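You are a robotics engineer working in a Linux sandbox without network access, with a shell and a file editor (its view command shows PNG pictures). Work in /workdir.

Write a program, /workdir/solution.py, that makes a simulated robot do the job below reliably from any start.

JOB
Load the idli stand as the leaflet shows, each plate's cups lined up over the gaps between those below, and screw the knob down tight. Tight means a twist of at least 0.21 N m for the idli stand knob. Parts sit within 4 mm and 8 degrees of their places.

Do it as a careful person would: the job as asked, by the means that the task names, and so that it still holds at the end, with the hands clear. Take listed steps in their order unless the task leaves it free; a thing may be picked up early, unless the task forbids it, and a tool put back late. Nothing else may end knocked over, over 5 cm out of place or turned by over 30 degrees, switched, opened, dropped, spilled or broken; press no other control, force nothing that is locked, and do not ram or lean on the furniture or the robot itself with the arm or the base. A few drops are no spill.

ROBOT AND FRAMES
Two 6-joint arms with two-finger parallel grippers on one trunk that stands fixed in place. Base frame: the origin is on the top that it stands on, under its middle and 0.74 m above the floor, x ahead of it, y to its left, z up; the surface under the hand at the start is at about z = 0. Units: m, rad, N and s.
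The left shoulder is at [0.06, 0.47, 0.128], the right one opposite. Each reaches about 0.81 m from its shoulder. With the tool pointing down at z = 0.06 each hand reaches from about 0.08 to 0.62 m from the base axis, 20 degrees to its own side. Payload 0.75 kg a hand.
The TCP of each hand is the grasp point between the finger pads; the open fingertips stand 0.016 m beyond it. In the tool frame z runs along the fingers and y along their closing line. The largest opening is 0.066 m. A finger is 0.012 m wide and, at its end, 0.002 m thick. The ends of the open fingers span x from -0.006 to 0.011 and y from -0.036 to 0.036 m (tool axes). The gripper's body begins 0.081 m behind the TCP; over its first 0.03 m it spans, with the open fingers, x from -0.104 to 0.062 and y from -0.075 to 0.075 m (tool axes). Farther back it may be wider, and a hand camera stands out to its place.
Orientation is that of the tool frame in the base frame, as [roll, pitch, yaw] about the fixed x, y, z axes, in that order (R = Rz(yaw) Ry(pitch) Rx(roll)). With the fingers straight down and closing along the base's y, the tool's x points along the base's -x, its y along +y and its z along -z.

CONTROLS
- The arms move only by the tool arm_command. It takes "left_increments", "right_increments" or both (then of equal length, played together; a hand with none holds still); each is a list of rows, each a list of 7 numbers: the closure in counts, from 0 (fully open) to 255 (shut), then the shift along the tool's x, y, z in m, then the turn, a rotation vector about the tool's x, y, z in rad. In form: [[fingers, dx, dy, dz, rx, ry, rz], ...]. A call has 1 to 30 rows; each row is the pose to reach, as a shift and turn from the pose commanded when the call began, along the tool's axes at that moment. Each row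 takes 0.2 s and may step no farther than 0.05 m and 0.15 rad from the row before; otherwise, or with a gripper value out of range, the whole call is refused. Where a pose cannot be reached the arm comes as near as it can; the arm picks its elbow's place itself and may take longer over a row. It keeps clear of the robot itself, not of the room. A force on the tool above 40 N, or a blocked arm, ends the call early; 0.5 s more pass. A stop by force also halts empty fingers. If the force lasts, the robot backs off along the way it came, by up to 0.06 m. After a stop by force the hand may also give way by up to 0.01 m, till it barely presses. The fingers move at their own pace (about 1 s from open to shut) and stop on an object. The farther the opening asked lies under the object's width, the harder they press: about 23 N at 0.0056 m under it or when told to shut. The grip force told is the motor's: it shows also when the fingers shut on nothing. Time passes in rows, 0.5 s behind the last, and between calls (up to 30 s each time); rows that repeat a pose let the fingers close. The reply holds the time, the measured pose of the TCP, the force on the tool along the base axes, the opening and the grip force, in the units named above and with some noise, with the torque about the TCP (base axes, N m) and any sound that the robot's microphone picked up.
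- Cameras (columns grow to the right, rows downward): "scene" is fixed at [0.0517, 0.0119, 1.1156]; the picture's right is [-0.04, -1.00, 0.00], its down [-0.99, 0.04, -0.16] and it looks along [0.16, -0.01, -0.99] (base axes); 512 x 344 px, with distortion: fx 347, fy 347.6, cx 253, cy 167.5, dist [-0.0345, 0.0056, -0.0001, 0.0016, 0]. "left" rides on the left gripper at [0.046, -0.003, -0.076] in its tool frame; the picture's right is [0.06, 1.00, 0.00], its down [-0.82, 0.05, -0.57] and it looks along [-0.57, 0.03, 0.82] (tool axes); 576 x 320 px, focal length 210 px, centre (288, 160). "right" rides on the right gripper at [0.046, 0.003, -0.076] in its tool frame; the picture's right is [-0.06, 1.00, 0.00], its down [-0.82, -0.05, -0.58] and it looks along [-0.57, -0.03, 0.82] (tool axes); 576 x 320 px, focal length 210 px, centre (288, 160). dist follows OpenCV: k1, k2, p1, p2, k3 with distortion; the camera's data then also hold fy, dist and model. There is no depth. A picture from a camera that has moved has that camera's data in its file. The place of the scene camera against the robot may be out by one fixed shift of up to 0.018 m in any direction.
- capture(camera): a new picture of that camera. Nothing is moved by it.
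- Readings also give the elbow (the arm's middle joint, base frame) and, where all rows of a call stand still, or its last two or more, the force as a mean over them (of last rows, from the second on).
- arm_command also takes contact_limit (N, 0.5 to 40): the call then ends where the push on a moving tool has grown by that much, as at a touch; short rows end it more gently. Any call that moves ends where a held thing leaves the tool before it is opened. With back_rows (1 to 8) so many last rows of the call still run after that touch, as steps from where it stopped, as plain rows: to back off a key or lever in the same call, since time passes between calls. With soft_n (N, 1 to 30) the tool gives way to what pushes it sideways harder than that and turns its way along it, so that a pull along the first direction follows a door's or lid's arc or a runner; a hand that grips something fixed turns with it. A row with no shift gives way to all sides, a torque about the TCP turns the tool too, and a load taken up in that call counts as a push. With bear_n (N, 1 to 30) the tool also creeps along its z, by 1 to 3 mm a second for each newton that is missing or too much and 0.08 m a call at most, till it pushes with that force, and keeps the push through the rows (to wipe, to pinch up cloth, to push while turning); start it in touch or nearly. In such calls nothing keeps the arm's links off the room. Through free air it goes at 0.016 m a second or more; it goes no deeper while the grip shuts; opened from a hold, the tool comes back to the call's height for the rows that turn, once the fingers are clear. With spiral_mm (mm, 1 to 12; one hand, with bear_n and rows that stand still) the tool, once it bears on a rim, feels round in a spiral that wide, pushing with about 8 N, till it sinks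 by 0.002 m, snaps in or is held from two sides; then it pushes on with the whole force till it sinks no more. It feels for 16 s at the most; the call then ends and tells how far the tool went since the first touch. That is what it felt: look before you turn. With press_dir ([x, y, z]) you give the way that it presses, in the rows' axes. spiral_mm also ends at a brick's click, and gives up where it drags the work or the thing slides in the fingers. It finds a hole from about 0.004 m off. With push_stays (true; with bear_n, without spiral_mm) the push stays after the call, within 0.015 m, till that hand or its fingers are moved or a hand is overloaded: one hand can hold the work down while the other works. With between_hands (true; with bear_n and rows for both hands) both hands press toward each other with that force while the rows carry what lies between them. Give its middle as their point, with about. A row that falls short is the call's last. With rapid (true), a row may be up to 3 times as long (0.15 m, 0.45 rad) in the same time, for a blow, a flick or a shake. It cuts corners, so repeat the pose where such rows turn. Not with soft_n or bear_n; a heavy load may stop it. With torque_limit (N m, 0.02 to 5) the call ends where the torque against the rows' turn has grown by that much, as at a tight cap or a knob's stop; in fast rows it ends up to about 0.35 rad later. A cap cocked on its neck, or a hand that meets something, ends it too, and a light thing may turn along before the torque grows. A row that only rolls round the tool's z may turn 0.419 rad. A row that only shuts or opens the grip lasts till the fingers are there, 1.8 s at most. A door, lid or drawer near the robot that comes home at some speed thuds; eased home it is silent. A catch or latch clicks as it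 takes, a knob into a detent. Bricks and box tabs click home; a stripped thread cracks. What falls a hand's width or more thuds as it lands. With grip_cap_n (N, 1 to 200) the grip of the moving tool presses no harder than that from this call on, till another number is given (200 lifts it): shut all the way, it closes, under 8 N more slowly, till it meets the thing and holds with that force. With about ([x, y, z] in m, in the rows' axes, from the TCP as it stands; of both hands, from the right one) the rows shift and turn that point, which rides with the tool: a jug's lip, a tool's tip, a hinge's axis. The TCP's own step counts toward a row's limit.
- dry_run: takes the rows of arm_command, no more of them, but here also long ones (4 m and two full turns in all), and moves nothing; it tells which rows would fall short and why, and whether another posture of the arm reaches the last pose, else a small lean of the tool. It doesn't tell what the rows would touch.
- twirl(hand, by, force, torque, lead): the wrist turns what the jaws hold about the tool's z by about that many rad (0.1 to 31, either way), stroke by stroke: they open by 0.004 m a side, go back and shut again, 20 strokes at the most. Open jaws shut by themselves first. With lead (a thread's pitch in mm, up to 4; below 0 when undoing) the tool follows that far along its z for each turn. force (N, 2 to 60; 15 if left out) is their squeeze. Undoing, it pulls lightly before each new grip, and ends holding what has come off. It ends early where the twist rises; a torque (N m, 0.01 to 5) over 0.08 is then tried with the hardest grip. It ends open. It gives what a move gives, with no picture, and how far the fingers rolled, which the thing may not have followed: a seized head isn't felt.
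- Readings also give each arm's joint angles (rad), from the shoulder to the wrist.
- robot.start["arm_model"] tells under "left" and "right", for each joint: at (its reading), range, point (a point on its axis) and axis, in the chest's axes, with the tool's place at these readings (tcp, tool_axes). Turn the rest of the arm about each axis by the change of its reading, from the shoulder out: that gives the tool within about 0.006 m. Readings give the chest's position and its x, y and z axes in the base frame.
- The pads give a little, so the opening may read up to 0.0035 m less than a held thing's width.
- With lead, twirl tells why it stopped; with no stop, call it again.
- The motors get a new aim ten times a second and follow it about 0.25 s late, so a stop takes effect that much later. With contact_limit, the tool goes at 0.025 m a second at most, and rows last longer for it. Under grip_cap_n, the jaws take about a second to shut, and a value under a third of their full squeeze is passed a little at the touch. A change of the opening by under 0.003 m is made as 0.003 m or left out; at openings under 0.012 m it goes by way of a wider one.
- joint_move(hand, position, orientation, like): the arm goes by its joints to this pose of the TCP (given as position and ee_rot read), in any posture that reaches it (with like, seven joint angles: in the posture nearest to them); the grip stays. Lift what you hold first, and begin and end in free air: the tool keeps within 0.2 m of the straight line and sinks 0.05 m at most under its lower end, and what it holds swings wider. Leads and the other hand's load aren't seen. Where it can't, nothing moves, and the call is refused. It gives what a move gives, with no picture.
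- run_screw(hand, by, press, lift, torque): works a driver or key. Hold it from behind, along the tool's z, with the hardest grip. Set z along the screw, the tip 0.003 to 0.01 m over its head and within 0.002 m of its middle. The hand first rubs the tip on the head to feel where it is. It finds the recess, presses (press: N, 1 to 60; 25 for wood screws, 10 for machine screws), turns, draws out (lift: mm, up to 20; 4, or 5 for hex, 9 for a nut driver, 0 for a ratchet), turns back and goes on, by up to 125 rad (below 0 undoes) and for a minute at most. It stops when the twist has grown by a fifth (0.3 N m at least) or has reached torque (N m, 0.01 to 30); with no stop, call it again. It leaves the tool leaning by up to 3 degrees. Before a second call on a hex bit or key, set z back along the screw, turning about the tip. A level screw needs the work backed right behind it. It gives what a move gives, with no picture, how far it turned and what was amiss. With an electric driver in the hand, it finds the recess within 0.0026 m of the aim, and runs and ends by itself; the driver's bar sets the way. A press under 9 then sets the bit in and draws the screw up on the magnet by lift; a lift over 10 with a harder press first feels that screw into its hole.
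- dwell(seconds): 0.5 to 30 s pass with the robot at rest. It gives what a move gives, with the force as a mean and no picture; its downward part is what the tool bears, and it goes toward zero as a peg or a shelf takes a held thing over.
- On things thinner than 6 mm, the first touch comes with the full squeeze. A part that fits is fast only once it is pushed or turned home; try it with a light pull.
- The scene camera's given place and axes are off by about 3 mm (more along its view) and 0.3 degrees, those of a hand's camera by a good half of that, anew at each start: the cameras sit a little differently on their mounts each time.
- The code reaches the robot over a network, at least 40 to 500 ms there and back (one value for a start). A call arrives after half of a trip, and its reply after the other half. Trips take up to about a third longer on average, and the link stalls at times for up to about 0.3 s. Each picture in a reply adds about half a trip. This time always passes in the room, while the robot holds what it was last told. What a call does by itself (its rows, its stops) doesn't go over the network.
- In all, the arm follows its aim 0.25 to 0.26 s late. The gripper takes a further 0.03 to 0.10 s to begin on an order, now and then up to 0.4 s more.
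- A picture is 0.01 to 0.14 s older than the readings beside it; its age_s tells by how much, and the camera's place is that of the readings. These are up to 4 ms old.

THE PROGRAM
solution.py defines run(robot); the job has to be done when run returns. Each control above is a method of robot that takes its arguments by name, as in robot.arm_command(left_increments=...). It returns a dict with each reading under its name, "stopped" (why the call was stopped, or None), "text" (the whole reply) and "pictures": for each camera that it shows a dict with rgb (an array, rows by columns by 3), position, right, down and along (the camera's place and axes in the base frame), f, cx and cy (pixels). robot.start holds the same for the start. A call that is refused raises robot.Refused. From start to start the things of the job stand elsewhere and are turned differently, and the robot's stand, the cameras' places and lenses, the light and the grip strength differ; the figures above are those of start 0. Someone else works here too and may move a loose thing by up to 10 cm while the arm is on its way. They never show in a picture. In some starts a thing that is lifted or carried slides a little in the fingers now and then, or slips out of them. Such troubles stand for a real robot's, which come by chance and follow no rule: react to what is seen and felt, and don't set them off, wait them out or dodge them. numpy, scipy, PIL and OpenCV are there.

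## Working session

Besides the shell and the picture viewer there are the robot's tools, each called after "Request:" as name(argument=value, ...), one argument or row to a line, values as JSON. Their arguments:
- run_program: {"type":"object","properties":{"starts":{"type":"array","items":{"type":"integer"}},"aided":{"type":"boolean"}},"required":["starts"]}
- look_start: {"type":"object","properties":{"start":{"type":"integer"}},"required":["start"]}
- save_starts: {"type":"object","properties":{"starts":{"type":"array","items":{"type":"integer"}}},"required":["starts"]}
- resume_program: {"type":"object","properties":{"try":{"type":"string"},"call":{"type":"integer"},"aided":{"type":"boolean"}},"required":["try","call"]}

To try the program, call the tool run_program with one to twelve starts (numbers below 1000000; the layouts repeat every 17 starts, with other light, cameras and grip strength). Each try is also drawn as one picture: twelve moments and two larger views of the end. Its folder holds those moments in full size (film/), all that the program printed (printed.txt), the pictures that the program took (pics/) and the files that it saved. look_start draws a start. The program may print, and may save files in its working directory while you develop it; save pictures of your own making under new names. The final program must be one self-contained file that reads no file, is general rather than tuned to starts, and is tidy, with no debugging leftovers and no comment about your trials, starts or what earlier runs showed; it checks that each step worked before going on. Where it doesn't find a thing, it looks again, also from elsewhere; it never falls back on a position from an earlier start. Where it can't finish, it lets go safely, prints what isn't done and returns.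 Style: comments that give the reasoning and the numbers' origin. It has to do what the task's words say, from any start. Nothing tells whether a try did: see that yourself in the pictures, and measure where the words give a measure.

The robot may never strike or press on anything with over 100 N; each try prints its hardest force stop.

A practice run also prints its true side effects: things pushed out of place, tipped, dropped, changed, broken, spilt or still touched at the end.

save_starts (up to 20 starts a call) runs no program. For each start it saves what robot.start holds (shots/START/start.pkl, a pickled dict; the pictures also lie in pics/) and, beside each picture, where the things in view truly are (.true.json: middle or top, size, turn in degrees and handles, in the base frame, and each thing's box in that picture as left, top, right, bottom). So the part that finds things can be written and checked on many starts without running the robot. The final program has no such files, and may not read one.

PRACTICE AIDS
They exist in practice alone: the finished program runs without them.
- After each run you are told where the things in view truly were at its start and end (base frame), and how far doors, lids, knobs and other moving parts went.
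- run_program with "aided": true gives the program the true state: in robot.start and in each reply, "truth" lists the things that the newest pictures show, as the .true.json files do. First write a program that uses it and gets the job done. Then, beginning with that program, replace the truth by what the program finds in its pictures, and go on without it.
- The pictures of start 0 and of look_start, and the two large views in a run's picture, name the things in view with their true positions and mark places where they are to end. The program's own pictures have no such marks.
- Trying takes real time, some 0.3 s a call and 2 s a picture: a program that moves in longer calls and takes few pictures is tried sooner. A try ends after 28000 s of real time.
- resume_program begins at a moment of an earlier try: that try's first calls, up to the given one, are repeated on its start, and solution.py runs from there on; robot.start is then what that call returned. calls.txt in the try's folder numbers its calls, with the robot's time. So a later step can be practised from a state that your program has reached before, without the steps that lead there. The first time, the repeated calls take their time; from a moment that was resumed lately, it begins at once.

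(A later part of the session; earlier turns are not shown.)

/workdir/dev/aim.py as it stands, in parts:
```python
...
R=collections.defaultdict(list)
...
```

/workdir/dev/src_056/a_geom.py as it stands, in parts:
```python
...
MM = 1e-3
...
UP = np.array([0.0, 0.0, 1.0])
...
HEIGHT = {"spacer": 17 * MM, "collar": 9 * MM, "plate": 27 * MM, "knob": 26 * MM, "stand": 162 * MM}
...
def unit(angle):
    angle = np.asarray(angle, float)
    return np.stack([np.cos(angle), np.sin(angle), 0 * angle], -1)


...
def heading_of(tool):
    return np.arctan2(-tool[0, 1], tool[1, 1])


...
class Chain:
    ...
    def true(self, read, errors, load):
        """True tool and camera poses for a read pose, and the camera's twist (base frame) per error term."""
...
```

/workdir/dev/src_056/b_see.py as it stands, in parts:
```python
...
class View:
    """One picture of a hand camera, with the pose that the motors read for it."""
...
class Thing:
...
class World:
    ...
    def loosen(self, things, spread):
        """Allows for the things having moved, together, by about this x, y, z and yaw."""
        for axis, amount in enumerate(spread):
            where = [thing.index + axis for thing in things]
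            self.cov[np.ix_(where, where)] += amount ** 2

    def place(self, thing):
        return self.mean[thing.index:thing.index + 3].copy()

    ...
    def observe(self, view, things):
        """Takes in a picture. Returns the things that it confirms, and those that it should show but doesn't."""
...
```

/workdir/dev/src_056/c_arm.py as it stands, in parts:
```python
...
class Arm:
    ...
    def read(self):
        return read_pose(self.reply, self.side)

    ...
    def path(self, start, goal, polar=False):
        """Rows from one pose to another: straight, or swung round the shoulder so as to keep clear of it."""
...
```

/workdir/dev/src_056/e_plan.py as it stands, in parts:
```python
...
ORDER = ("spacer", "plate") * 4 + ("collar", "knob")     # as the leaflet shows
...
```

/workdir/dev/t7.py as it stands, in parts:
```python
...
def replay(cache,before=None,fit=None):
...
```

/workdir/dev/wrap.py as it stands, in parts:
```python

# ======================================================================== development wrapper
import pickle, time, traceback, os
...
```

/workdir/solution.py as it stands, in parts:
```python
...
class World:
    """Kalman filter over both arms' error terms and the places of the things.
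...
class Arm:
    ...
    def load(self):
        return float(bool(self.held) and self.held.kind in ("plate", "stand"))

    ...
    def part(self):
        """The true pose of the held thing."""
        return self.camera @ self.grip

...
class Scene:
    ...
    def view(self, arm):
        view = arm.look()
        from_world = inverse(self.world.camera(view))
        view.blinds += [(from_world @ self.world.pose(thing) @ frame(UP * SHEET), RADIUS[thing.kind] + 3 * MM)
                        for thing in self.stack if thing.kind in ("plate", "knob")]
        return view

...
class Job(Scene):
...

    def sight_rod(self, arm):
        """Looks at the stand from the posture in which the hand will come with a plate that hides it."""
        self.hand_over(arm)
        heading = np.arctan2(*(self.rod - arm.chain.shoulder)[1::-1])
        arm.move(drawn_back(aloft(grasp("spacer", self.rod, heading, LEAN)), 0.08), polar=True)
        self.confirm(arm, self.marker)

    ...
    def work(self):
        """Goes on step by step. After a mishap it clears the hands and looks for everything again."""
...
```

```bash
cd /workdir; sed -n 60,205p src/a_geom.py
```

```text
def inverse(pose):
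    return frame(-pose[:3, :3].T @ pose[:3, 3], pose[:3, :3].T)


def squared_up(pose):
    """The nearest pose with exactly square axes; rounding errors would otherwise grow from step to step."""
    left, _, right = np.linalg.svd(pose[:3, :3])
    return frame(pose[:3, 3], left @ right)


def alike(pose, other):
    step = inverse(pose) @ other
    return np.linalg.norm(step[:3, 3]) < 15 * MM and np.linalg.norm(turn_vector(step[:3, :3])) < 0.2


def carry(pose, points):
    return points @ pose[:3, :3].T + pose[:3, 3]


def shifted(pose, shift):
    return frame(shift) @ pose


def adjoint(pose):
    """Takes a small twist given in `pose`'s frame into the frame that `pose` is given in."""
    out = np.zeros((6, 6))
    out[:3, :3] = out[3:, 3:] = pose[:3, :3]
    out[:3, 3:] = np.cross(pose[:3, 3], pose[:3, :3].T).T
    return out


def wrap(angle, period=2 * np.pi):
    return (angle + period / 2) % period - period / 2


def unit(angle):
    angle = np.asarray(angle, float)
    return np.stack([np.cos(angle), np.sin(angle), 0 * angle], -1)


def attitude(heading, lean):
    """Tool axes with the fingers leaning from straight down toward `heading`, the camera behind them."""
    return (spin(2, heading) @ spin(1, np.pi - lean))[:3, :3]


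def upright(place, yaw):
    return frame(place, turn(UP * yaw))


def resting(kind, tilt):
    """The pose of a part with its top tilted toward x, as it rests on the table with its middle over the origin."""
    if not tilt:
        return frame()
    height = max(radius * np.sin(tilt) + (MIDDLE[kind] - z) * np.cos(tilt) for radius, z in PROFILE[kind])
    return frame(UP * height) @ spin(1, tilt) @ frame(-UP * MIDDLE[kind])


def heading_of(tool):
    return np.arctan2(-tool[0, 1], tool[1, 1])


def yaw_of(pose):
    return np.arctan2(pose[1, 0], pose[0, 0])


def read_pose(reply, side):
    roll, pitch, yaw = reply[side + "_ee_rot"]
    return frame(reply[side + "_position"]) @ spin(2, yaw) @ spin(1, pitch) @ spin(0, roll)


def camera_pose(picture):
    axes = np.column_stack([picture["right"], picture["down"], picture["along"]])
    return squared_up(frame(picture["position"], axes))


# --------------------------------------------------------------- arm model
class Chain:
    """Kinematics of one arm: as its motors read it, and as it truly is for given error terms."""

    AXES = (2, 1, 1, 2, 1, 2)
    # Spreads of the error terms. The joints' zero offsets make up the stated
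    # 2 to 6 degrees; the mount's spread is the stated one.
    SPREAD = np.concatenate([
        [0.012, 0.012, 0.015, 0.03, 0.03, 0.03],          # joint zeros
        [0.003] * 3 + [0.008] * 3,                        # foot of the arm
        ([0.0004] * 3 + [0.0015] * 3) * 5,                # links
        [0.0015] * 3 + [0.004] * 3,                       # camera mount
        [0.02] * 4,                                       # sag under its own weight, rad per m of lever
        [0.01] * 4,                                       # more sag under a plate
    ])

    def __init__(self, start, side):
        model = start["arm_model"][side]
        points = np.array(model["point"]) + start["chest position"]
        tcp = np.array(model["tcp"]) + start["chest position"]
        self.shoulder = points[1]
        self.upper = np.linalg.norm(points[3] - points[1])
        self.fore = np.linalg.norm(points[5] - points[3])
        self.hand = np.linalg.norm(tcp - points[5])
        self.mount = inverse(read_pose(start, side)) @ camera_pose(start["pictures"][side])

    def to_wrist(self, pose):
        return pose[:3, 3] - self.hand * pose[:3, 2] - self.shoulder

    def drawn_in(self, pose, span):
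        """The pose, shifted level toward the shoulder if its wrist is farther from that than `span`."""
        x, y, z = self.to_wrist(pose)
        return shifted(pose, np.array([x, y, 0]) * min(np.sqrt(span ** 2 - z ** 2) / np.hypot(x, y) - 1, 0))

    def joints(self, pose):
        """Bearing, upper arm's slope, elbow's bend (0 is straight), forearm roll, wrist bend, hand roll."""
        to_wrist = self.to_wrist(pose)
        span = np.linalg.norm(to_wrist)
        cosine = (span ** 2 - self.upper ** 2 - self.fore ** 2) / (2 * self.upper * self.fore)
        elbow = np.arccos(np.clip(cosine, -1, 1))
        bearing = np.arctan2(to_wrist[1], to_wrist[0])
        slope = np.arccos(to_wrist[2] / span) - np.arctan2(self.fore * np.sin(elbow),
                                                           self.upper + self.fore * np.cos(elbow))
        wrist = (turn(UP * bearing) @ turn([0, slope + elbow, 0])).T @ pose[:3, :3]
        return np.array([bearing, slope, elbow, np.arctan2(wrist[1, 2], wrist[0, 2]),
                         np.arccos(np.clip(wrist[2, 2], -1, 1)), np.arctan2(wrist[2, 1], -wrist[2, 0])])

    def links(self, angles, faults=np.zeros((6, 6))):
        """The frame ahead of each joint, then the tool's."""
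        pose, out = frame(self.shoulder), []
        for axis, angle, fault, length in zip(self.AXES, angles, faults, (0, self.upper, self.fore, 0, 0, self.hand)):
            out.append(pose @ twist(fault))
            pose = out[-1] @ spin(axis, angle) @ frame(UP * length)
        return out + [pose]

    def true(self, read, errors, load):
        """True tool and camera poses for a read pose, and the camera's twist (base frame) per error term."""
        angles = self.joints(read)
        weight_at = read[:3, 3] - 0.1 * read[:3, 2]
        levers = np.zeros((6, 8))
        for j, link in enumerate(self.links(angles)[1:5], 1):
            for k, point in ((j - 1, weight_at), (j + 3, read[:3, 3])):
                levers[j, k] = -np.cross(link[:3, self.AXES[j]], point - link[:3, 3])[2]
        levers[:, 4:] *= load
        links = self.links(angles + errors[:6] + levers @ errors[48:], errors[6:42].reshape(6, 6))
        camera = links[6] @ self.mount @ twist(errors[42:48])
        moves = [adjoint(link) for link in links[:6]]
        by_joint = np.column_stack([move[:, 3 + axis] for move, axis in zip(moves, self.AXES)])
        return links[6], camera, np.hstack([by_joint, *moves, adjoint(camera), by_joint @ levers])
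```

```bash
cd /workdir; cat > dev/aim2.py <<'E'
exec(open('/workdir/dev/aim.py').read().split('for lev in sorted(R)')[0])
B=collections.defaultdict(list)
for lev in sorted(R):
    for e,side,n,run,d in R[lev]: B[run,side].append((lev,e))
for (run,side),X in sorted(B.items()):
    if side=='l' and len(X)>=4: print(run,' '.join(f'L{l}({e[0]:+.1f},{e[1]:+.1f})' for l,e in X))
E
python dev/aim2.py 034 049 052 058 | head -32
```

```text
034_start100 L0(-0.5,-0.8) L2(+1.1,-0.8) L3(+0.2,-1.2) L5(+0.3,-1.2) L8(-0.2,-0.3)
034_start101 L0(-0.9,-2.8) L1(-0.7,-1.3) L2(-2.3,-1.8) L5(-0.7,-1.8) L6(-2.2,-1.7)
034_start103 L0(-0.7,+1.9) L3(+0.3,+2.1) L4(+0.7,+1.8) L6(+0.0,+2.0) L7(+1.0,+2.5) L8(-1.3,+2.8)
034_start104 L1(+0.7,+0.9) L5(-0.8,+2.7) L8(-1.9,+1.3) L9(-0.7,+1.9)
034_start106 L0(-2.4,-0.1) L1(-1.1,-0.4) L2(+1.2,-1.3) L5(+0.5,-0.9) L6(+0.8,-0.6) L8(+0.1,-1.5) L9(-0.6,+5.1)
034_start107 L0(-0.9,+0.8) L2(-1.8,-0.2) L3(-0.5,-0.1) L4(-1.8,-0.7) L5(-2.1,-0.2) L8(-3.4,+0.2)
034_start97 L3(-0.4,+1.4) L4(-2.1,+2.2) L7(-0.9,+0.5) L8(-3.5,+1.3)
034_start98 L2(-0.0,+2.2) L3(+0.1,+1.3) L4(-0.5,+1.9) L6(-0.0,+2.1) L7(+0.6,+1.8)
034_start99 L0(-0.1,+1.2) L1(+0.5,+0.5) L2(+0.4,+1.0) L4(-1.0,+2.1) L7(-0.5,+1.4) L8(-2.7,+1.8) L9(+0.6,+1.1)
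049_start236 L0(-1.1,-1.4) L3(-0.9,-2.4) L5(-1.2,-1.0) L8(-1.6,-2.5)
049_start238 L0(-1.7,+0.5) L2(-1.2,-1.1) L3(-0.4,+0.5) L6(-3.1,-0.5) L7(-1.7,-0.5) L8(-3.5,-1.1)
052_start240 L1(-0.3,+0.2) L5(-0.5,-0.5) L6(-2.7,-1.8) L8(-2.4,-0.4)
052_start242 L0(-2.1,-0.1) L1(-0.9,-0.8) L2(-2.3,-1.2) L5(-2.2,-1.0) L6(-2.5,-0.4)
052_start243 L0(-1.4,+0.9) L2(-2.0,+0.4) L3(-2.4,-0.6) L5(-3.8,+0.3) L8(-3.7,+1.1)
052_start244 L0(+1.2,-1.7) L2(+0.5,-1.7) L3(+1.3,-1.9) L7(-0.6,-1.1)
052_start245 L0(+2.1,+2.4) L3(+1.3,+0.3) L7(+0.6,-0.5) L8(-0.2,+0.9)
052_start247 L0(-1.2,+1.8) L1(+0.5,+1.0) L4(-1.1,+1.8) L5(+1.0,+0.0) L6(-1.6,+1.3) L8(-1.3,+1.2)
058_start250 L2(-0.1,+1.2) L3(+0.4,+0.7) L7(-1.0,+1.4) L8(-1.8,+1.6)
058_start264 L0(+0.9,-1.8) L1(+0.1,-0.2) L2(+0.3,-1.8) L5(+1.2,-1.3) L6(+0.6,-0.8) L8(-1.1,-1.4)
058_start267 L3(-1.6,-0.3) L4(-2.1,-0.3) L7(-1.0,+0.9) L8(-3.7,-0.6)
058_start269 L0(-2.1,-1.5) L1(-0.8,-0.1) L2(-2.2,-0.2) L4(-1.6,-1.3) L7(-1.6,+0.2) L8(-3.6,-1.4)
```

```bash
cd /workdir; r=034_start103; awk '/THREAD 8/{p=1} p{print} /SEAT/{if(p)exit}' runs/$r/trace.txt | cut -c1-220 | head -22;  grep -E "STATE|TRUTH" runs/$r/trace.txt | sed -n '1,60p' | grep -o -E "^\[[0-9]+ [0-9]+\] (STATE|TRUTH)|stand \[[^]]*\]" | paste - - | tail -14; ls runs/$r/ov | wc -l
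```

```text
[657 1157] THREAD 8
[658 1160]  move l [284.39  63.34 225.  ] miss [ 0.06  1.08 -0.91] q [-1.07  0.2   1.5  -0.03  0.87  0.17] <collar [0.283, 0.062] z0.203 y156.0 t0>
[659 1160]  look l dtool [0. 0. 0.] seen  missed 
[659 1160]  grip collar d [-0.03 -0.61 -0.15] [-1.34  0.14  0.  ] support 0.63 n 70 in tool [ 7.53 -1.26 19.36] axis [-0.51 -0.   -0.86] w 26.9 tilt 1.5 <collar [0.283, 0.061] z0.203 y156.0 t0>
[660 1160]  watch r dtool [-0.    0.04 -0.03] seen pl*77(1.0) missed 
[661 1164]  move l [326.43 -38.17 225.  ] miss [ 0.34  0.8  -1.41] q [-1.1   0.6   0.93 -0.01  1.06  0.12] <collar [0.325, -0.04] z0.202 y156.0 t1>
[662 1165]   step l z 196.5 miss [ 0.83  0.15 -2.98] [-0.04 -0.11  0.29] F [ 2.1 -3.8  7.1] w 26.9 <collar [0.325, -0.041] z0.172 y156.0 t1>
[663 1165]  look l dtool [ 0. -0.  0.] seen pl*79 missed 
[663 1165]  grip collar d [-0.03 -0.13 -0.43] [0.83 0.04 0.  ] support 0.61 n 70 in tool [ 7.63 -1.26 19.8 ] axis [-0.53 -0.   -0.85] w 26.9 tilt 0.7 <collar [0.325, -0.041] z0.172 y156.0 t1>
[664 1167]   step l z 191.9 miss [ 0.5  -0.46 -5.31] [0.77 0.01 0.05] F [ 11.5 -20.9   4.1] w 26.9 <collar [0.324, -0.041] z0.165 y156.0 t1>
[665 1169]   step l z 187.9 miss [-1.39 -1.22 -2.73] [ 0.05  0.22 -0.35] F [  9.7 -21.1   2.9] w 26.9 <collar [0.323, -0.042] z0.164 y156.0 t0>
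[666 1169]  look l dtool [ 0. -0.  0.] seen pl*74 missed 
[666 1169]  grip collar d [-0.09 -0.28 -0.14] [0.06 0.11 0.  ] support 0.63 n 71 in tool [ 7.46 -1.31 20.08] axis [-0.53  0.   -0.85] w 26.9 tilt 0.3 <collar [0.323, -0.042] z0.164 y156.0 t0>
[667 1171]   step l z 186.0 miss [ 0.74  0.79 -1.09] [ 0.05 -0.28 -0.05] F [ 10.2 -20.1   4.1] w 26.9 <collar [0.325, -0.04] z0.164 y156.0 t0>
[668 1172]   step l z 186.0 miss [ 0.83  0.9  -0.7 ] [ 0.05 -0.28  0.06] F [ 3.4 -6.1 -4.5] w 26.9 <collar [0.325, -0.039] z0.164 y156.0 t0>
[669 1174]   step l z 186.0 miss [0.79 1.3  0.49] [ 0.17 -0.24  0.16] F [ 2.4 -1.7 -6.1] w 26.9 <collar [0.325, -0.039] z0.166 y156.0 t0>
[670 1175]   step l z 186.0 miss [-0.14  0.15  1.2 ] [-0.04  0.31  0.11] F [-5.   9.  -0.2] w 26.9 <collar [0.323, -0.04] z0.166 y156.0 t0>
[671 1177]   step l z 183.0 miss [1.32 0.09 1.73] [ 0.11 -0.1   0.07] F [ 0.9 -0.6  5.8] w 26.9 <collar [0.325, -0.04] z0.164 y156.0 t0>
[672 1178]   step l z 183.0 miss [ 0.93  0.09 -0.08] [ 0.23 -0.06  0.14] F [ 4.8 -6.1  8.6] w 26.9 <collar [0.325, -0.04] z0.162 y156.0 t0>
[673 1180]   step l z 180.0 miss [ 1.86 -1.28  2.77] [-0.33 -0.37  0.19] F [  5.6 -10.   14.4] w 26.9 <collar [0.326, -0.042] z0.162 y156.0 t0>
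[674 1181]   step l z 180.0 miss [ 1.93 -1.38  2.67] [-0.77 -0.33  0.39] F [  7.4 -12.9  14.9] w 26.9 <collar [0.326, -0.042] z0.162 y156.0 t1>
[675 1182]   step l z 180.0 miss [ 1.73 -1.28  2.66] [-0.77 -0.28  0.59] F [ 7.3 -9.7 10. ] w 26.9 <collar [0.326, -0.042] z0.162 y157.0 t1>
[472 850] STATE	stand [326.5 -43.2   0.1]
[472 850] TRUTH	stand [0.322, -0.043]
[518 935] STATE	stand [326.5 -42.2   0.1]
[518 935] TRUTH	stand [0.322, -0.043]
[563 1010] STATE	stand [326.5 -43.1   0.1]
[563 1010] TRUTH	stand [0.322, -0.043]
[641 1131] STATE	stand [326.5 -41.9   0.1]
[641 1131] TRUTH	stand [0.322, -0.043]
[732 1257] STATE	stand [326.3 -42.    0.1]
[732 1257] TRUTH	stand [0.322, -0.043]
[968 1627] STATE	stand [325.1 -44.8   0.1]
[968 1627] TRUTH	stand [0.321, -0.045]
[968 1627] STATE	stand [325.1 -44.8   0.1]
[968 1627] TRUTH	stand [0.321, -0.045]
207
```

```bash
cd /workdir; python - <<'E'
import cv2,numpy as np,glob,os
fs=[f for f in sorted(glob.glob('runs/034_start103/ov/*.jpg')) if 660<int(os.path.basename(f)[:4])<735]
print([os.path.basename(f) for f in fs])
ims=[cv2.imread(f) for f in (fs[0],fs[1],fs[-3],fs[-2])]
ims=[cv2.resize(im[130:480,200:680],None,fx=1.7,fy=1.7,interpolation=cv2.INTER_CUBIC) for im in ims]
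cv2.imwrite('/tmp/a.png',np.vstack([np.hstack(ims[:2]),np.hstack(ims[2:])]))
E
```

```text
['0663.jpg', '0666.jpg', '0677.jpg', '0680.jpg', '0689.jpg', '0692.jpg', '0700.jpg', '0703.jpg', '0710.jpg', '0713.jpg', '0723.jpg', '0729.jpg', '0732.jpg']
```

View /tmp/a.png

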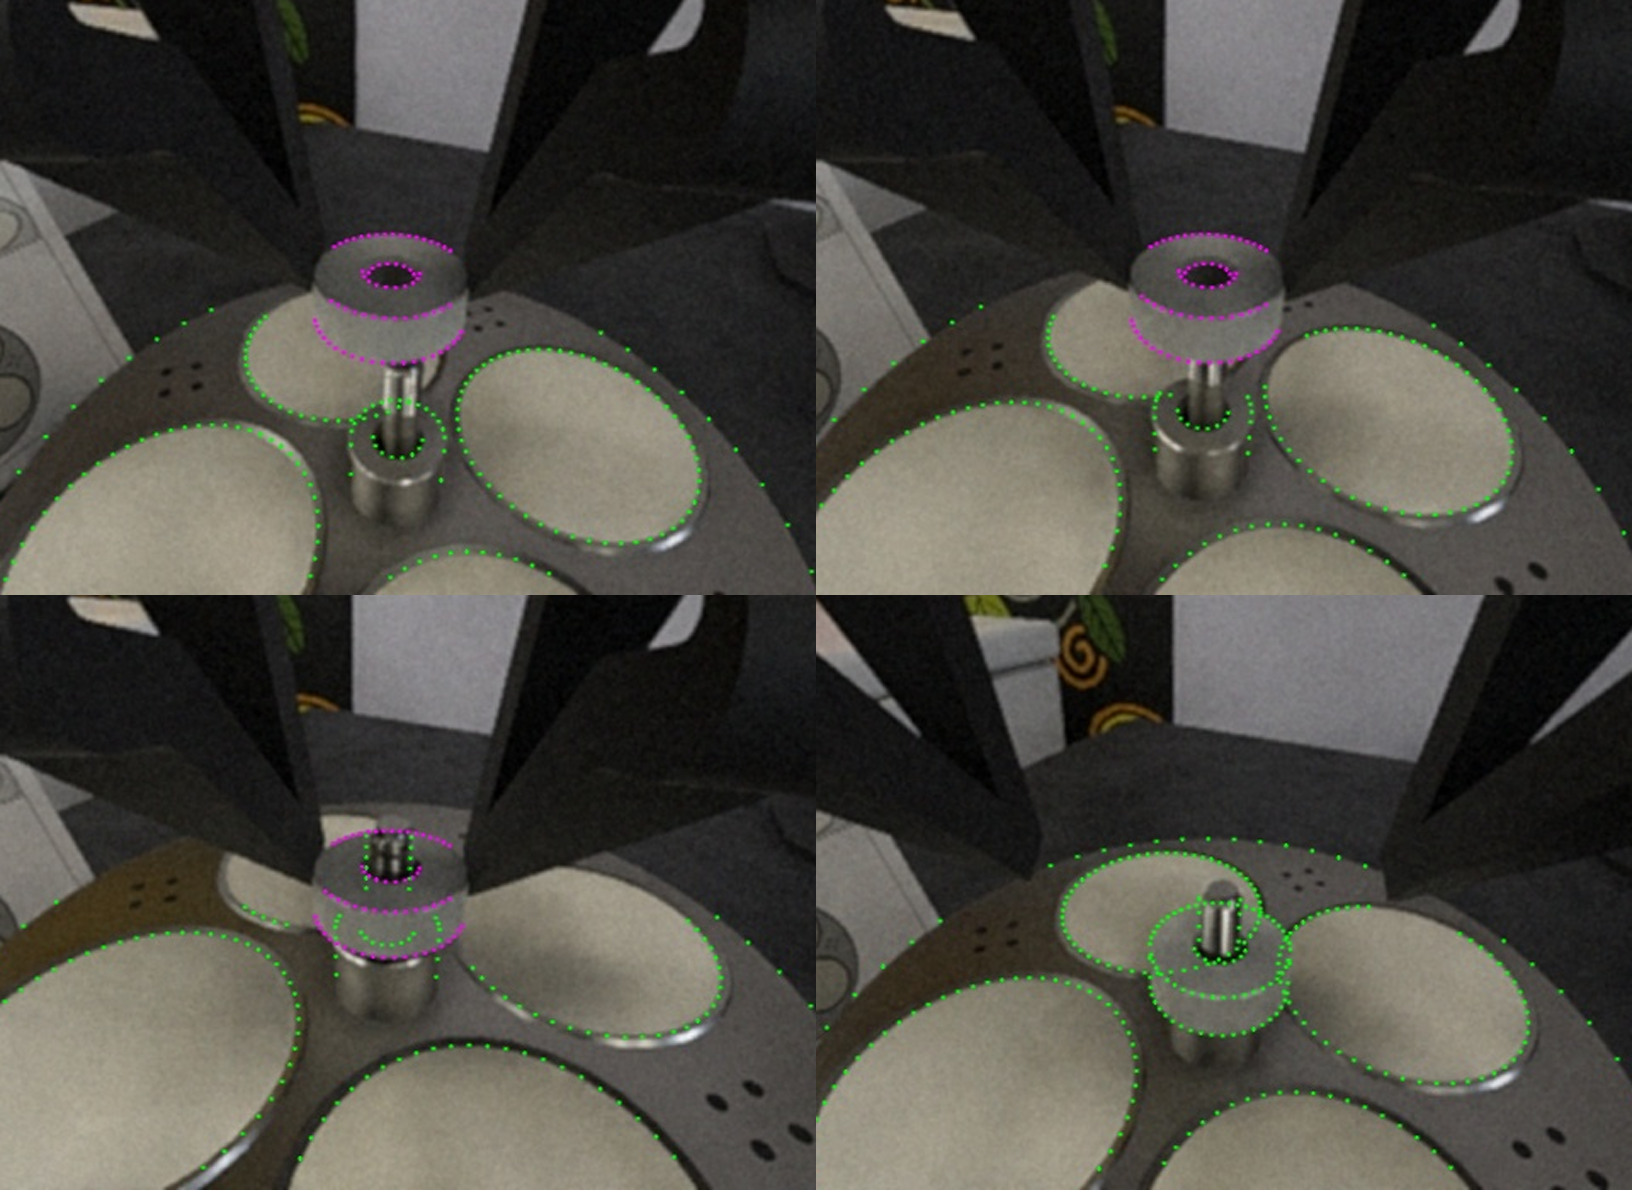

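```bash
cd /workdir; nproc; free -g | head -2; ls dev/src_034 dev/src_045 | tr '\n' ' '; cat > dev/replay.py <<'E'
# replay.py RUN: runs that try's own program on its recorded replies and dumps what led up to each first threading attempt
import sys,pickle,copy,os,cv2,numpy as np
cv2.setNumThreads(1)
run=sys.argv[1]; src=open(f'/workdir/runs/{run}/solution.py').read().split('# ======================================================================== development wrapper')[0]
exec(src)
R=pickle.load(open(f'/workdir/runs/{run}/rec.pkl','rb')); S={'n':0,'truth':None,'ops':[]}
class Fake:
    start=R[0][2]
    class Refused(Exception): pass
    def __getattr__(s,name):
        def call(**kw):
            S['n']+=1
            if S['n']>=len(R) or R[S['n']][0]!=name: print('diverged',S['n'],len(R)); raise SystemExit
            o=R[S['n']][2]
            if isinstance(o,str): raise Fake.Refused(o)
            o=dict(o)
            if o.get('pictures'): o['pictures']={c:{**p,'rgb':cv2.imdecode(p['rgb'],1)} for c,p in o['pictures'].items()}
            if o.get('truth'): S['truth']=o['truth']
            return o
        return call
OUT=[]
_adv=Job.advance
def adv(job):
    S['W']=copy.deepcopy(job.world); S['ops']=[]; S['job']=job; S['grips']=[]; S['phase']='pre'; return _adv(job)
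Job.advance=adv
_obs=World.observe
def obs(W,view,things):
    if 'job' in S and W is S['job'].world: S['ops'].append((S['phase'],S['n'],view.side,view.load,list(view.blinds),[W.things.index(t) for t in things]))
    elif 'job' in S: S['ops'].append(('watch',S['n'],view.side,view.load,list(view.blinds),[W.things.index(t) for t in things]))
    return _obs(W,view,things)
World.observe=obs
def phase(name,tag):
    f=getattr(Job,name)
    def g(job,*a,**k):
        S['phase']=tag; return f(job,*a,**k)
    setattr(Job,name,g)
phase('sight_rod','sight'); phase('take','take'); phase('thread','thread'); phase('seat','seat')
_cg=Job.check_grip
def cg(job,arm):
    _cg(job,arm)
    if S['phase'] in('thread','seat'):
        S['grips'].append(1)
        if len(S['grips'])==3 and S['phase']=='thread' or S['phase']=='seat':
            W=job.world
            OUT.append(dict(run=run,phase=S['phase'],n=S['n'],level=len(job.stack),side=arm.side,W=S['W'],ops=list(S['ops']),grip=arm.grip,read=arm.read,load=arm.load,held=W.things.index(arm.held),
              stand=W.things.index(job.stand),stack=[W.things.index(t) for t in job.stack],truth=S['truth'],est=arm.part[:3,3]-job.rod))
Job.check_grip=cg
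try: Job(Fake()).work()
except SystemExit: pass
def plain(W): return dict(mean=W.mean,cov=W.cov,terms=W.terms,chains={s:c.__dict__ for s,c in W.chains.items()},things=[t.__dict__ for t in W.things])
pics={}
for o in OUT:
    o['W']=plain(o['W'])
    for op in o['ops']:
        n,s=op[1],op[2]
        if R[n][0]=='capture': pics[n]=(R[n][2]['pictures'][s],next(x[2][s+'_width'] for x in R[n::-1] if isinstance(x[2],dict) and s+'_width' in x[2]))
os.makedirs('/tmp/rp',exist_ok=True); pickle.dump((OUT,pics),open(f'/tmp/rp/{run}.pkl','wb')); print(run,len(OUT),S['n'],len(R))
E
export OMP_NUM_THREADS=1 OPENBLAS_NUM_THREADS=1; time (ls runs | grep -E "^(034|049|052|058)" | xargs -P $(nproc) -n1 timeout 560 python dev/replay.py 2>&1 | grep -v Trying)
```

```text
2
               total        used        free      shared  buff/cache   available
Mem:               3           0           3           0           0           3
dev/src_034: 0_doc.py a_geom.py b_see.py c_arm.py d_find.py e_plan.py f_scene.py g_job.py  dev/src_045: 0_doc.py a_geom.py b_see.py c_arm.py d_find.py e_plan.py f_scene.py g_job.py Traceback (most recent call last):
  File "/workdir/dev/replay.py", line 6, in <module>
    R=pickle.load(open(f'/workdir/runs/{run}/rec.pkl','rb')); S={'n':0,'truth':None,'ops':[]}
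                  ~~~~^^^^^^^^^^^^^^^^^^^^^^^^^^^^^^^^^^^^^
FileNotFoundError: [Errno 2] No such file or directory: '/workdir/runs/<function run at 0x7fcae69fdc60>/rec.pkl'
Traceback (most recent call last):
  File "/workdir/dev/replay.py", line 6, in <module>
    R=pickle.load(open(f'/workdir/runs/{run}/rec.pkl','rb')); S={'n':0,'truth':None,'ops':[]}
                  ~~~~^^^^^^^^^^^^^^^^^^^^^^^^^^^^^^^^^^^^^
FileNotFoundError: [Errno 2] No such file or directory: '/workdir/runs/<function run at 0x7f9a453f9c60>/rec.pkl'
Traceback (most recent call last):
  File "/workdir/dev/replay.py", line 6, in <module>
    R=pickle.load(open(f'/workdir/runs/{run}/rec.pkl','rb')); S={'n':0,'truth':None,'ops':[]}
                  ~~~~^^^^^^^^^^^^^^^^^^^^^^^^^^^^^^^^^^^^^
FileNotFoundError: [Errno 2] No such file or directory: '/workdir/runs/<function run at 0x7f5a2d5fdc60>/rec.pkl'
Traceback (most recent call last):
  File "/workdir/dev/replay.py", line 6, in <module>
    R=pickle.load(open(f'/workdir/runs/{run}/rec.pkl','rb')); S={'n':0,'truth':None,'ops':[]}
                  ~~~~^^^^^^^^^^^^^^^^^^^^^^^^^^^^^^^^^^^^^
FileNotFoundError: [Errno 2] No such file or directory: '/workdir/runs/<function run at 0x7fba6cef9c60>/rec.pkl'
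Traceback (most recent call last):
  File "/workdir/dev/replay.py", line 6, in <module>
    R=pickle.load(open(f'/workdir/runs/{run}/rec.pkl','rb')); S={'n':0,'truth':None,'ops':[]}
                  ~~~~^^^^^^^^^^^^^^^^^^^^^^^^^^^^^^^^^^^^^
FileNotFoundError: [Errno 2] No such file or directory: '/workdir/runs/<function run at 0x7fd79fff5c60>/rec.pkl'
Traceback (most recent call last):
  File "/workdir/dev/replay.py", line 6, in <module>
    R=pickle.load(open(f'/workdir/runs/{run}/rec.pkl','rb')); S={'n':0,'truth':None,'ops':[]}
                  ~~~~^^^^^^^^^^^^^^^^^^^^^^^^^^^^^^^^^^^^^
FileNotFoundError: [Errno 2] No such file or directory: '/workdir/runs/<function run at 0x7fb8671fdc60>/rec.pkl'
Traceback (most recent call last):
  File "/workdir/dev/replay.py", line 6, in <module>
    R=pickle.load(open(f'/workdir/runs/{run}/rec.pkl','rb')); S={'n':0,'truth':None,'ops':[]}
                  ~~~~^^^^^^^^^^^^^^^^^^^^^^^^^^^^^^^^^^^^^
FileNotFoundError: [Errno 2] No such file or directory: '/workdir/runs/<function run at 0x7f26f08f9c60>/rec.pkl'
Traceback (most recent call last):
  File "/workdir/dev/replay.py", line 6, in <module>
    R=pickle.load(open(f'/workdir/runs/{run}/rec.pkl','rb')); S={'n':0,'truth':None,'ops':[]}
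                  ~~~~^^^^^^^^^^^^^^^^^^^^^^^^^^^^^^^^^^^^^
FileNotFoundError: [Errno 2] No such file or directory: '/workdir/runs/<function run at 0x7fb9d89f5c60>/rec.pkl'
Traceback (most recent call last):
  File "/workdir/dev/replay.py", line 6, in <module>
    R=pickle.load(open(f'/workdir/runs/{run}/rec.pkl','rb')); S={'n':0,'truth':None,'ops':[]}
                  ~~~~^^^^^^^^^^^^^^^^^^^^^^^^^^^^^^^^^^^^^
FileNotFoundError: [Errno 2] No such file or directory: '/workdir/runs/<function run at 0x7efd98bf5c60>/rec.pkl'
Traceback (most recent call last):
  File "/workdir/dev/replay.py", line 6, in <module>
    R=pickle.load(open(f'/workdir/runs/{run}/rec.pkl','rb')); S={'n':0,'truth':None,'ops':[]}
                  ~~~~^^^^^^^^^^^^^^^^^^^^^^^^^^^^^^^^^^^^^
FileNotFoundError: [Errno 2] No such file or directory: '/workdir/runs/<function run at 0x7ffacfff9c60>/rec.pkl'
Traceback (most recent call last):
  File "/workdir/dev/replay.py", line 6, in <module>
    R=pickle.load(open(f'/workdir/runs/{run}/rec.pkl','rb')); S={'n':0,'truth':None,'ops':[]}
                  ~~~~^^^^^^^^^^^^^^^^^^^^^^^^^^^^^^^^^^^^^
FileNotFoundError: [Errno 2] No such file or directory: '/workdir/runs/<function run at 0x7f22891f5c60>/rec.pkl'
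Traceback (most recent call last):
  File "/workdir/dev/replay.py", line 6, in <module>
    R=pickle.load(open(f'/workdir/runs/{run}/rec.pkl','rb')); S={'n':0,'truth':None,'ops':[]}
                  ~~~~^^^^^^^^^^^^^^^^^^^^^^^^^^^^^^^^^^^^^
FileNotFoundError: [Errno 2] No such file or directory: '/workdir/runs/<function run at 0x7fadedaf9c60>/rec.pkl'
Traceback (most recent call last):
  File "/workdir/dev/replay.py", line 6, in <module>
    R=pickle.load(open(f'/workdir/runs/{run}/rec.pkl','rb')); S={'n':0,'truth':None,'ops':[]}
                  ~~~~^^^^^^^^^^^^^^^^^^^^^^^^^^^^^^^^^^^^^
FileNotFoundError: [Errno 2] No such file or directory: '/workdir/runs/<function run at 0x7f7b164f5d00>/rec.pkl'
Traceback (most recent call last):
  File "/workdir/dev/replay.py", line 6, in <module>
    R=pickle.load(open(f'/workdir/runs/{run}/rec.pkl','rb')); S={'n':0,'truth':None,'ops':[]}
                  ~~~~^^^^^^^^^^^^^^^^^^^^^^^^^^^^^^^^^^^^^
FileNotFoundError: [Errno 2] No such file or directory: '/workdir/runs/<function run at 0x7f8839bf5d00>/rec.pkl'
Traceback (most recent call last):
  File "/workdir/dev/replay.py", line 6, in <module>
    R=pickle.load(open(f'/workdir/runs/{run}/rec.pkl','rb')); S={'n':0,'truth':None,'ops':[]}
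                  ~~~~^^^^^^^^^^^^^^^^^^^^^^^^^^^^^^^^^^^^^
FileNotFoundError: [Errno 2] No such file or directory: '/workdir/runs/<function run at 0x7f63900f8e00>/rec.pkl'
Traceback (most recent call last):
  File "/workdir/dev/replay.py", line 6, in <module>
    R=pickle.load(open(f'/workdir/runs/{run}/rec.pkl','rb')); S={'n':0,'truth':None,'ops':[]}
                  ~~~~^^^^^^^^^^^^^^^^^^^^^^^^^^^^^^^^^^^^^
FileNotFoundError: [Errno 2] No such file or directory: '/workdir/runs/<function run at 0x7fa8356f8e00>/rec.pkl'
Traceback (most recent call last):
  File "/workdir/dev/replay.py", line 6, in <module>
    R=pickle.load(open(f'/workdir/runs/{run}/rec.pkl','rb')); S={'n':0,'truth':None,'ops':[]}
                  ~~~~^^^^^^^^^^^^^^^^^^^^^^^^^^^^^^^^^^^^^
FileNotFoundError: [Errno 2] No such file or directory: '/workdir/runs/<function run at 0x7f4e86af8e00>/rec.pkl'
Traceback (most recent call last):
  File "/workdir/dev/replay.py", line 6, in <module>
    R=pickle.load(open(f'/workdir/runs/{run}/rec.pkl','rb')); S={'n':0,'truth':None,'ops':[]}
                  ~~~~^^^^^^^^^^^^^^^^^^^^^^^^^^^^^^^^^^^^^
FileNotFoundError: [Errno 2] No such file or directory: '/workdir/runs/<function run at 0x7fe29edf4e00>/rec.pkl'
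Traceback (most recent call last):
  File "/workdir/dev/replay.py", line 6, in <module>
    R=pickle.load(open(f'/workdir/runs/{run}/rec.pkl','rb')); S={'n':0,'truth':None,'ops':[]}
                  ~~~~^^^^^^^^^^^^^^^^^^^^^^^^^^^^^^^^^^^^^
FileNotFoundError: [Errno 2] No such file or directory: '/workdir/runs/<function run at 0x7f4ea59f8e00>/rec.pkl'
Traceback (most recent call last):
  File "/workdir/dev/replay.py", line 6, in <module>
    R=pickle.load(open(f'/workdir/runs/{run}/rec.pkl','rb')); S={'n':0,'truth':None,'ops':[]}
                  ~~~~^^^^^^^^^^^^^^^^^^^^^^^^^^^^^^^^^^^^^
FileNotFoundError: [Errno 2] No such file or directory: '/workdir/runs/<function run at 0x7f846e6f4e00>/rec.pkl'
Traceback (most recent call last):
  File "/workdir/dev/replay.py", line 6, in <module>
    R=pickle.load(open(f'/workdir/runs/{run}/rec.pkl','rb')); S={'n':0,'truth':None,'ops':[]}
                  ~~~~^^^^^^^^^^^^^^^^^^^^^^^^^^^^^^^^^^^^^
FileNotFoundError: [Errno 2] No such file or directory: '/workdir/runs/<function run at 0x7fe8c7ff4e00>/rec.pkl'
Traceback (most recent call last):
  File "/workdir/dev/replay.py", line 6, in <module>
    R=pickle.load(open(f'/workdir/runs/{run}/rec.pkl','rb')); S={'n':0,'truth':None,'ops':[]}
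                  ~~~~^^^^^^^^^^^^^^^^^^^^^^^^^^^^^^^^^^^^^
FileNotFoundError: [Errno 2] No such file or directory: '/workdir/runs/<function run at 0x7fa7948f8e00>/rec.pkl'
Traceback (most recent call last):
  File "/workdir/dev/replay.py", line 6, in <module>
    R=pickle.load(open(f'/workdir/runs/{run}/rec.pkl','rb')); S={'n':0,'truth':None,'ops':[]}
                  ~~~~^^^^^^^^^^^^^^^^^^^^^^^^^^^^^^^^^^^^^
FileNotFoundError: [Errno 2] No such file or directory: '/workdir/runs/<function run at 0x7f64b2af9ee0>/rec.pkl'
Traceback (most recent call last):
  File "/workdir/dev/replay.py", line 6, in <module>
    R=pickle.load(open(f'/workdir/runs/{run}/rec.pkl','rb')); S={'n':0,'truth':None,'ops':[]}
                  ~~~~^^^^^^^^^^^^^^^^^^^^^^^^^^^^^^^^^^^^^
FileNotFoundError: [Errno 2] No such file or directory: '/workdir/runs/<function run at 0x7f9f268f9ee0>/rec.pkl'
Traceback (most recent call last):
  File "/workdir/dev/replay.py", line 6, in <module>
    R=pickle.load(open(f'/workdir/runs/{run}/rec.pkl','rb')); S={'n':0,'truth':None,'ops':[]}
                  ~~~~^^^^^^^^^^^^^^^^^^^^^^^^^^^^^^^^^^^^^
FileNotFoundError: [Errno 2] No such file or directory: '/workdir/runs/<function run at 0x7f841c5fdee0>/rec.pkl'
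Traceback (most recent call last):
  File "/workdir/dev/replay.py", line 6, in <module>
    R=pickle.load(open(f'/workdir/runs/{run}/rec.pkl','rb')); S={'n':0,'truth':None,'ops':[]}
                  ~~~~^^^^^^^^^^^^^^^^^^^^^^^^^^^^^^^^^^^^^
FileNotFoundError: [Errno 2] No such file or directory: '/workdir/runs/<function run at 0x7f7adf6f9ee0>/rec.pkl'
Traceback (most recent call last):
  File "/workdir/dev/replay.py", line 6, in <module>
    R=pickle.load(open(f'/workdir/runs/{run}/rec.pkl','rb')); S={'n':0,'truth':None,'ops':[]}
                  ~~~~^^^^^^^^^^^^^^^^^^^^^^^^^^^^^^^^^^^^^
FileNotFoundError: [Errno 2] No such file or directory: '/workdir/runs/<function run at 0x7f8280bfdee0>/rec.pkl'
real	0m3.860s
user	0m3.255s
sys	0m0.565s
```

```bash
cd /workdir; sed -i 's/^exec(src)$/exec(src); run=sys.argv[1]/' dev/replay.py; export OMP_NUM_THREADS=1 OPENBLAS_NUM_THREADS=1; time (ls runs | grep -E "^(058|049|052|034)" | sort -r | xargs -P 2 -n1 python dev/replay.py 2>&1 | grep -v Trying | tail -40 | cut -c1-150)
```

```text
058_start267 20 833 838
058_start269 19 1004 1008
058_start264 19 725 730
058_start266 19 860 864
diverged 134 981
052_start247 2 134 981
diverged 113 813
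052_start246 2 113 813
diverged 143 814
052_start245 2 143 814
058_start250 19 806 810
diverged 163 875
052_start244 2 163 875
diverged 84 814
052_start242 2 84 814
diverged 180 1023
052_start243 2 180 1023
diverged 84 807
052_start241 2 84 807
diverged 141 1396
052_start240 2 141 1396
049_start238 19 768 772
034_start99 19 801 805
049_start236 19 1051 1055
034_start98 19 789 794
034_start97 19 806 811
034_start110 19 862 866
034_start109 19 882 886
034_start107 19 923 927
034_start106 19 763 768
034_start105 19 719 723
034_start104 19 932 936
034_start103 19 968 972
034_start101 19 838 842
034_start100 19 851 855
real	8m19.046s
user	15m47.463s
sys	0m5.676s
```

```bash
cd /workdir; cat > dev/ev.py <<'E'
import sys,pickle,glob,collections,cv2
cv2.setNumThreads(1)
exec(''.join(open(f).read() for f in sorted(glob.glob('/workdir/src/[a-g]_*.py'))))
np.set_printoptions(precision=2,suppress=True,linewidth=200)
KIND={'idli stand':'stand','plate spacer':'spacer','filled idli plate':'plate','locking collar':'collar','idli stand knob':'knob'}
def mk(cls,d): o=cls.__new__(cls); o.__dict__.update(d); return o
def world(o):
    w=o['W']; W=mk(World,dict(mean=w['mean'].copy(),cov=w['cov'].copy(),terms=w['terms'],chains={s:mk(Chain,d) for s,d in w['chains'].items()}))
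    W.things=[mk(Thing,{**Thing(d['kind'],0).__dict__,**d}) for d in w['things']]; return W
def cases(phase='thread',files=None):
    for f in files or sorted(glob.glob('/tmp/rp/*.pkl')):
        OUT,pics=pickle.load(open(f,'rb')); cache={}
        def view(W,op):
            ph,n,s,load,blinds,_=op
            if n not in cache:
                p,w=pics[n]; p={**p,'rgb':cv2.imdecode(p['rgb'],1)}; cache[n]=View(p,s,W.chains[s],w,load); cache[n].rgb=p['rgb']
            cache[n].blinds=list(blinds); return cache[n]
        for o in OUT:
            if o['phase']==phase: yield o,view; cache.clear()
def true_offset(o,near):
    T=o['truth']; st=next(t for t in T if KIND.get(t['name'])=='stand')
    kind=ORDER[o['level']]; ps=[t for t in T if KIND.get(t['name'])==kind]
    p=min(ps,key=lambda t:np.linalg.norm(np.array(t['centre'])-near-UP*HEIGHT[kind]/2))
    return np.array([*(np.array(p['centre'])-st['centre'])[:2],p['foot_top_z'][0]])
E
cat > dev/ev1.py <<'E'
exec(open('/workdir/dev/ev.py').read())
V={'base':{}, 'loose2':dict(l=2), 'loose2+z':dict(l=2,z=1),'loose2each':dict(l=2,each=1)}
RES=collections.defaultdict(list)
for o,view in cases():
    lev=o['level']
    for name,v in V.items():
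        W=world(o); stand=W.things[o['stand']]; stack=[W.things[k] for k in o['stack']]; done=False
        marker=([stand]+[t for t in stack if t.kind=='plate'])[-1]; k=0
        for op in o['ops']:
            if op[0]=='watch': continue
            k+=op[0]=='thread'
            if v and (not done and (op[0]=='sight' or op[0]=='thread' and lev not in(1,3,5,7)) or v.get('each') and k==2 and lev not in(1,3,5,7)):
                W.loosen([stand]+stack,[v['l']*MM,v['l']*MM,v.get('z',0)*MM,0.01]); done=True
            if op[0]=='take' and not v: pass
            W.observe(view(W,op),[W.things[i] for i in op[5]])
        tool,cam,_=W.true(o['side'],o['read'],o['load']); part=(cam@o['grip'])[:3,3]
        try: t=true_offset(o,part)
        except (StopIteration,ValueError): continue
        h=unit(heading_of(tool))
        for aim,place in(('stand',W.place(stand)),('marker',W.place(marker))):
            e=(t-(part-place*[1,1,0]))*1e3
            RES[name,aim].append((lev,o['side']=='left',e@h,np.cross(h,e)[2],e[2]))
pickle.dump(dict(RES),open('/tmp/ev1.pkl','wb'))
for key,X in RES.items():
    X=np.array(X,float); print(key)
    for grp,levs in(('sp0',[0]),('sp',[2,4,6]),('pl',[1,3,5,7]),('co',[8]),('kn',[9])):
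        print('  ',grp,' | '.join(f"{'rl'[s]} n{len(A)} mean {A.mean(0)} sd {A.std(0)}" for s in(1,0) for A in[X[np.isin(X[:,0],levs)&(X[:,1]==s)][:,2:]] if len(A)))
E
time OMP_NUM_THREADS=1 python dev/ev1.py 2>&1 | tail -60
```

```text
('base', 'stand')
   sp0 l n17 mean [-0.84 -0.17  0.17] sd [1.89 1.47 1.38] | r n10 mean [-0.54 -0.15  0.25] sd [1.06 0.48 0.52]
   sp l n24 mean [-0.76  0.04 -0.4 ] sd [1.28 1.57 0.88] | r n33 mean [ 0.35  0.03 -0.09] sd [1.01 0.59 0.62]
   pl l n38 mean [-0.57 -0.07 -1.5 ] sd [0.94 1.26 1.34] | r n38 mean [ 0.64  0.1  -0.89] sd [0.83 0.71 1.05]
   co l n13 mean [-2.26  0.02  0.4 ] sd [1.16 1.55 0.57] | r n6 mean [-0.31  0.14  1.  ] sd [1.12 0.54 0.67]
   kn l n8 mean [-0.51  0.58 -0.29] sd [1.29 2.39 0.61] | r n11 mean [ 0.11 -0.05 -0.27] sd [0.67 0.46 0.66]
('base', 'marker')
   sp0 l n17 mean [-0.84 -0.17  0.17] sd [1.89 1.47 1.38] | r n10 mean [-0.54 -0.15  0.25] sd [1.06 0.48 0.52]
   sp l n24 mean [-0.66 -0.05 -0.4 ] sd [1.36 1.83 0.88] | r n33 mean [ 0.27  0.1  -0.09] sd [1.13 0.72 0.62]
   pl l n38 mean [-0.53 -0.17 -1.5 ] sd [1.04 1.33 1.34] | r n38 mean [ 0.53  0.23 -0.89] sd [0.96 0.86 1.05]
   co l n13 mean [-2.3   0.05  0.4 ] sd [1.15 1.58 0.57] | r n6 mean [-0.25  0.21  1.  ] sd [1.07 0.55 0.67]
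   kn l n8 mean [-0.49  0.75 -0.29] sd [1.39 2.33 0.61] | r n11 mean [ 0.09  0.08 -0.27] sd [0.65 0.47 0.66]
('loose2', 'stand')
   sp0 l n17 mean [-0.7  -0.25  0.17] sd [1.88 1.48 1.38] | r n10 mean [-0.51 -0.11  0.24] sd [1.05 0.45 0.52]
   sp l n24 mean [-0.59  0.04 -0.4 ] sd [1.36 1.57 0.88] | r n33 mean [ 0.62  0.11 -0.09] sd [1.08 0.59 0.61]
   pl l n38 mean [-0.37 -0.17 -1.48] sd [0.98 1.26 1.34] | r n38 mean [ 0.77  0.24 -0.9 ] sd [0.82 0.74 1.04]
   co l n13 mean [-2.16 -0.05  0.4 ] sd [1.21 1.56 0.57] | r n6 mean [-0.27  0.19  1.  ] sd [1.08 0.54 0.67]
   kn l n8 mean [-0.47  0.64 -0.29] sd [1.29 2.39 0.6 ] | r n11 mean [-0.06  0.1  -0.18] sd [0.63 0.51 0.68]
('loose2', 'marker')
   sp0 l n17 mean [-0.7  -0.25  0.17] sd [1.88 1.48 1.38] | r n10 mean [-0.51 -0.11  0.24] sd [1.05 0.45 0.52]
   sp l n24 mean [-0.5  -0.05 -0.4 ] sd [1.43 1.82 0.88] | r n33 mean [ 0.51  0.2  -0.09] sd [1.2  0.69 0.61]
   pl l n38 mean [-0.33 -0.27 -1.48] sd [1.09 1.34 1.34] | r n38 mean [ 0.66  0.37 -0.9 ] sd [0.94 0.88 1.04]
   co l n13 mean [-2.21 -0.01  0.4 ] sd [1.21 1.59 0.57] | r n6 mean [-0.22  0.26  1.  ] sd [1.05 0.55 0.67]
   kn l n8 mean [-0.45  0.81 -0.29] sd [1.4  2.33 0.6 ] | r n11 mean [-0.13  0.23 -0.18] sd [0.62 0.51 0.68]
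('loose2+z', 'stand')
   sp0 l n17 mean [-0.92 -0.27  0.16] sd [2.   1.48 1.38] | r n10 mean [-0.59 -0.14  0.25] sd [1.09 0.48 0.51]
   sp l n24 mean [-0.57  0.04 -0.39] sd [1.36 1.57 0.89] | r n33 mean [ 0.72  0.11 -0.08] sd [1.07 0.59 0.61]
   pl l n38 mean [-0.35 -0.18 -1.46] sd [0.96 1.26 1.35] | r n38 mean [ 0.8   0.29 -0.87] sd [0.81 0.72 1.04]
   co l n13 mean [-2.16 -0.05  0.4 ] sd [1.21 1.56 0.56] | r n6 mean [-0.26  0.19  1.  ] sd [1.08 0.55 0.67]
   kn l n8 mean [-0.45  0.65 -0.21] sd [1.29 2.39 0.64] | r n11 mean [-0.09  0.13 -0.11] sd [0.69 0.53 0.66]
('loose2+z', 'marker')
   sp0 l n17 mean [-0.92 -0.27  0.16] sd [2.   1.48 1.38] | r n10 mean [-0.59 -0.14  0.25] sd [1.09 0.48 0.51]
   sp l n24 mean [-0.48 -0.05 -0.39] sd [1.44 1.82 0.89] | r n33 mean [ 0.62  0.19 -0.08] sd [1.19 0.69 0.61]
   pl l n38 mean [-0.31 -0.28 -1.46] sd [1.07 1.34 1.35] | r n38 mean [ 0.69  0.42 -0.87] sd [0.93 0.86 1.04]
   co l n13 mean [-2.21 -0.01  0.4 ] sd [1.2  1.59 0.56] | r n6 mean [-0.21  0.26  1.  ] sd [1.05 0.55 0.67]
   kn l n8 mean [-0.44  0.81 -0.21] sd [1.39 2.34 0.64] | r n11 mean [-0.15  0.26 -0.11] sd [0.66 0.53 0.66]
('loose2each', 'stand')
   sp0 l n17 mean [-0.72 -0.19  0.17] sd [1.93 1.43 1.38] | r n10 mean [-0.48 -0.12  0.24] sd [1.04 0.44 0.52]
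   sp l n24 mean [-0.72  0.04 -0.39] sd [1.62 1.51 0.88] | r n33 mean [ 0.72  0.04 -0.08] sd [1.01 0.64 0.6 ]
   pl l n38 mean [-0.37 -0.17 -1.48] sd [0.98 1.26 1.34] | r n38 mean [ 0.77  0.24 -0.9 ] sd [0.82 0.74 1.04]
   co l n13 mean [-2.21 -0.1   0.4 ] sd [1.21 1.59 0.57] | r n6 mean [-0.49  0.14  1.  ] sd [1.06 0.56 0.67]
   kn l n8 mean [-0.52  0.63 -0.3 ] sd [1.29 2.34 0.58] | r n11 mean [-0.2   0.03 -0.16] sd [0.71 0.44 0.71]
('loose2each', 'marker')
   sp0 l n17 mean [-0.72 -0.19  0.17] sd [1.93 1.43 1.38] | r n10 mean [-0.48 -0.12  0.24] sd [1.04 0.44 0.52]
   sp l n24 mean [-0.63 -0.03 -0.39] sd [1.67 1.74 0.88] | r n33 mean [ 0.59  0.15 -0.08] sd [1.06 0.68 0.6 ]
   pl l n38 mean [-0.33 -0.27 -1.48] sd [1.09 1.34 1.34] | r n38 mean [ 0.66  0.37 -0.9 ] sd [0.94 0.88 1.04]
   co l n13 mean [-2.27 -0.06  0.4 ] sd [1.21 1.62 0.57] | r n6 mean [-0.44  0.2   1.  ] sd [1.03 0.56 0.67]
   kn l n8 mean [-0.5  0.8 -0.3] sd [1.39 2.29 0.58] | r n11 mean [-0.29  0.14 -0.16] sd [0.69 0.46 0.71]
real	1m2.257s
user	1m1.139s
sys	0m0.293s
```

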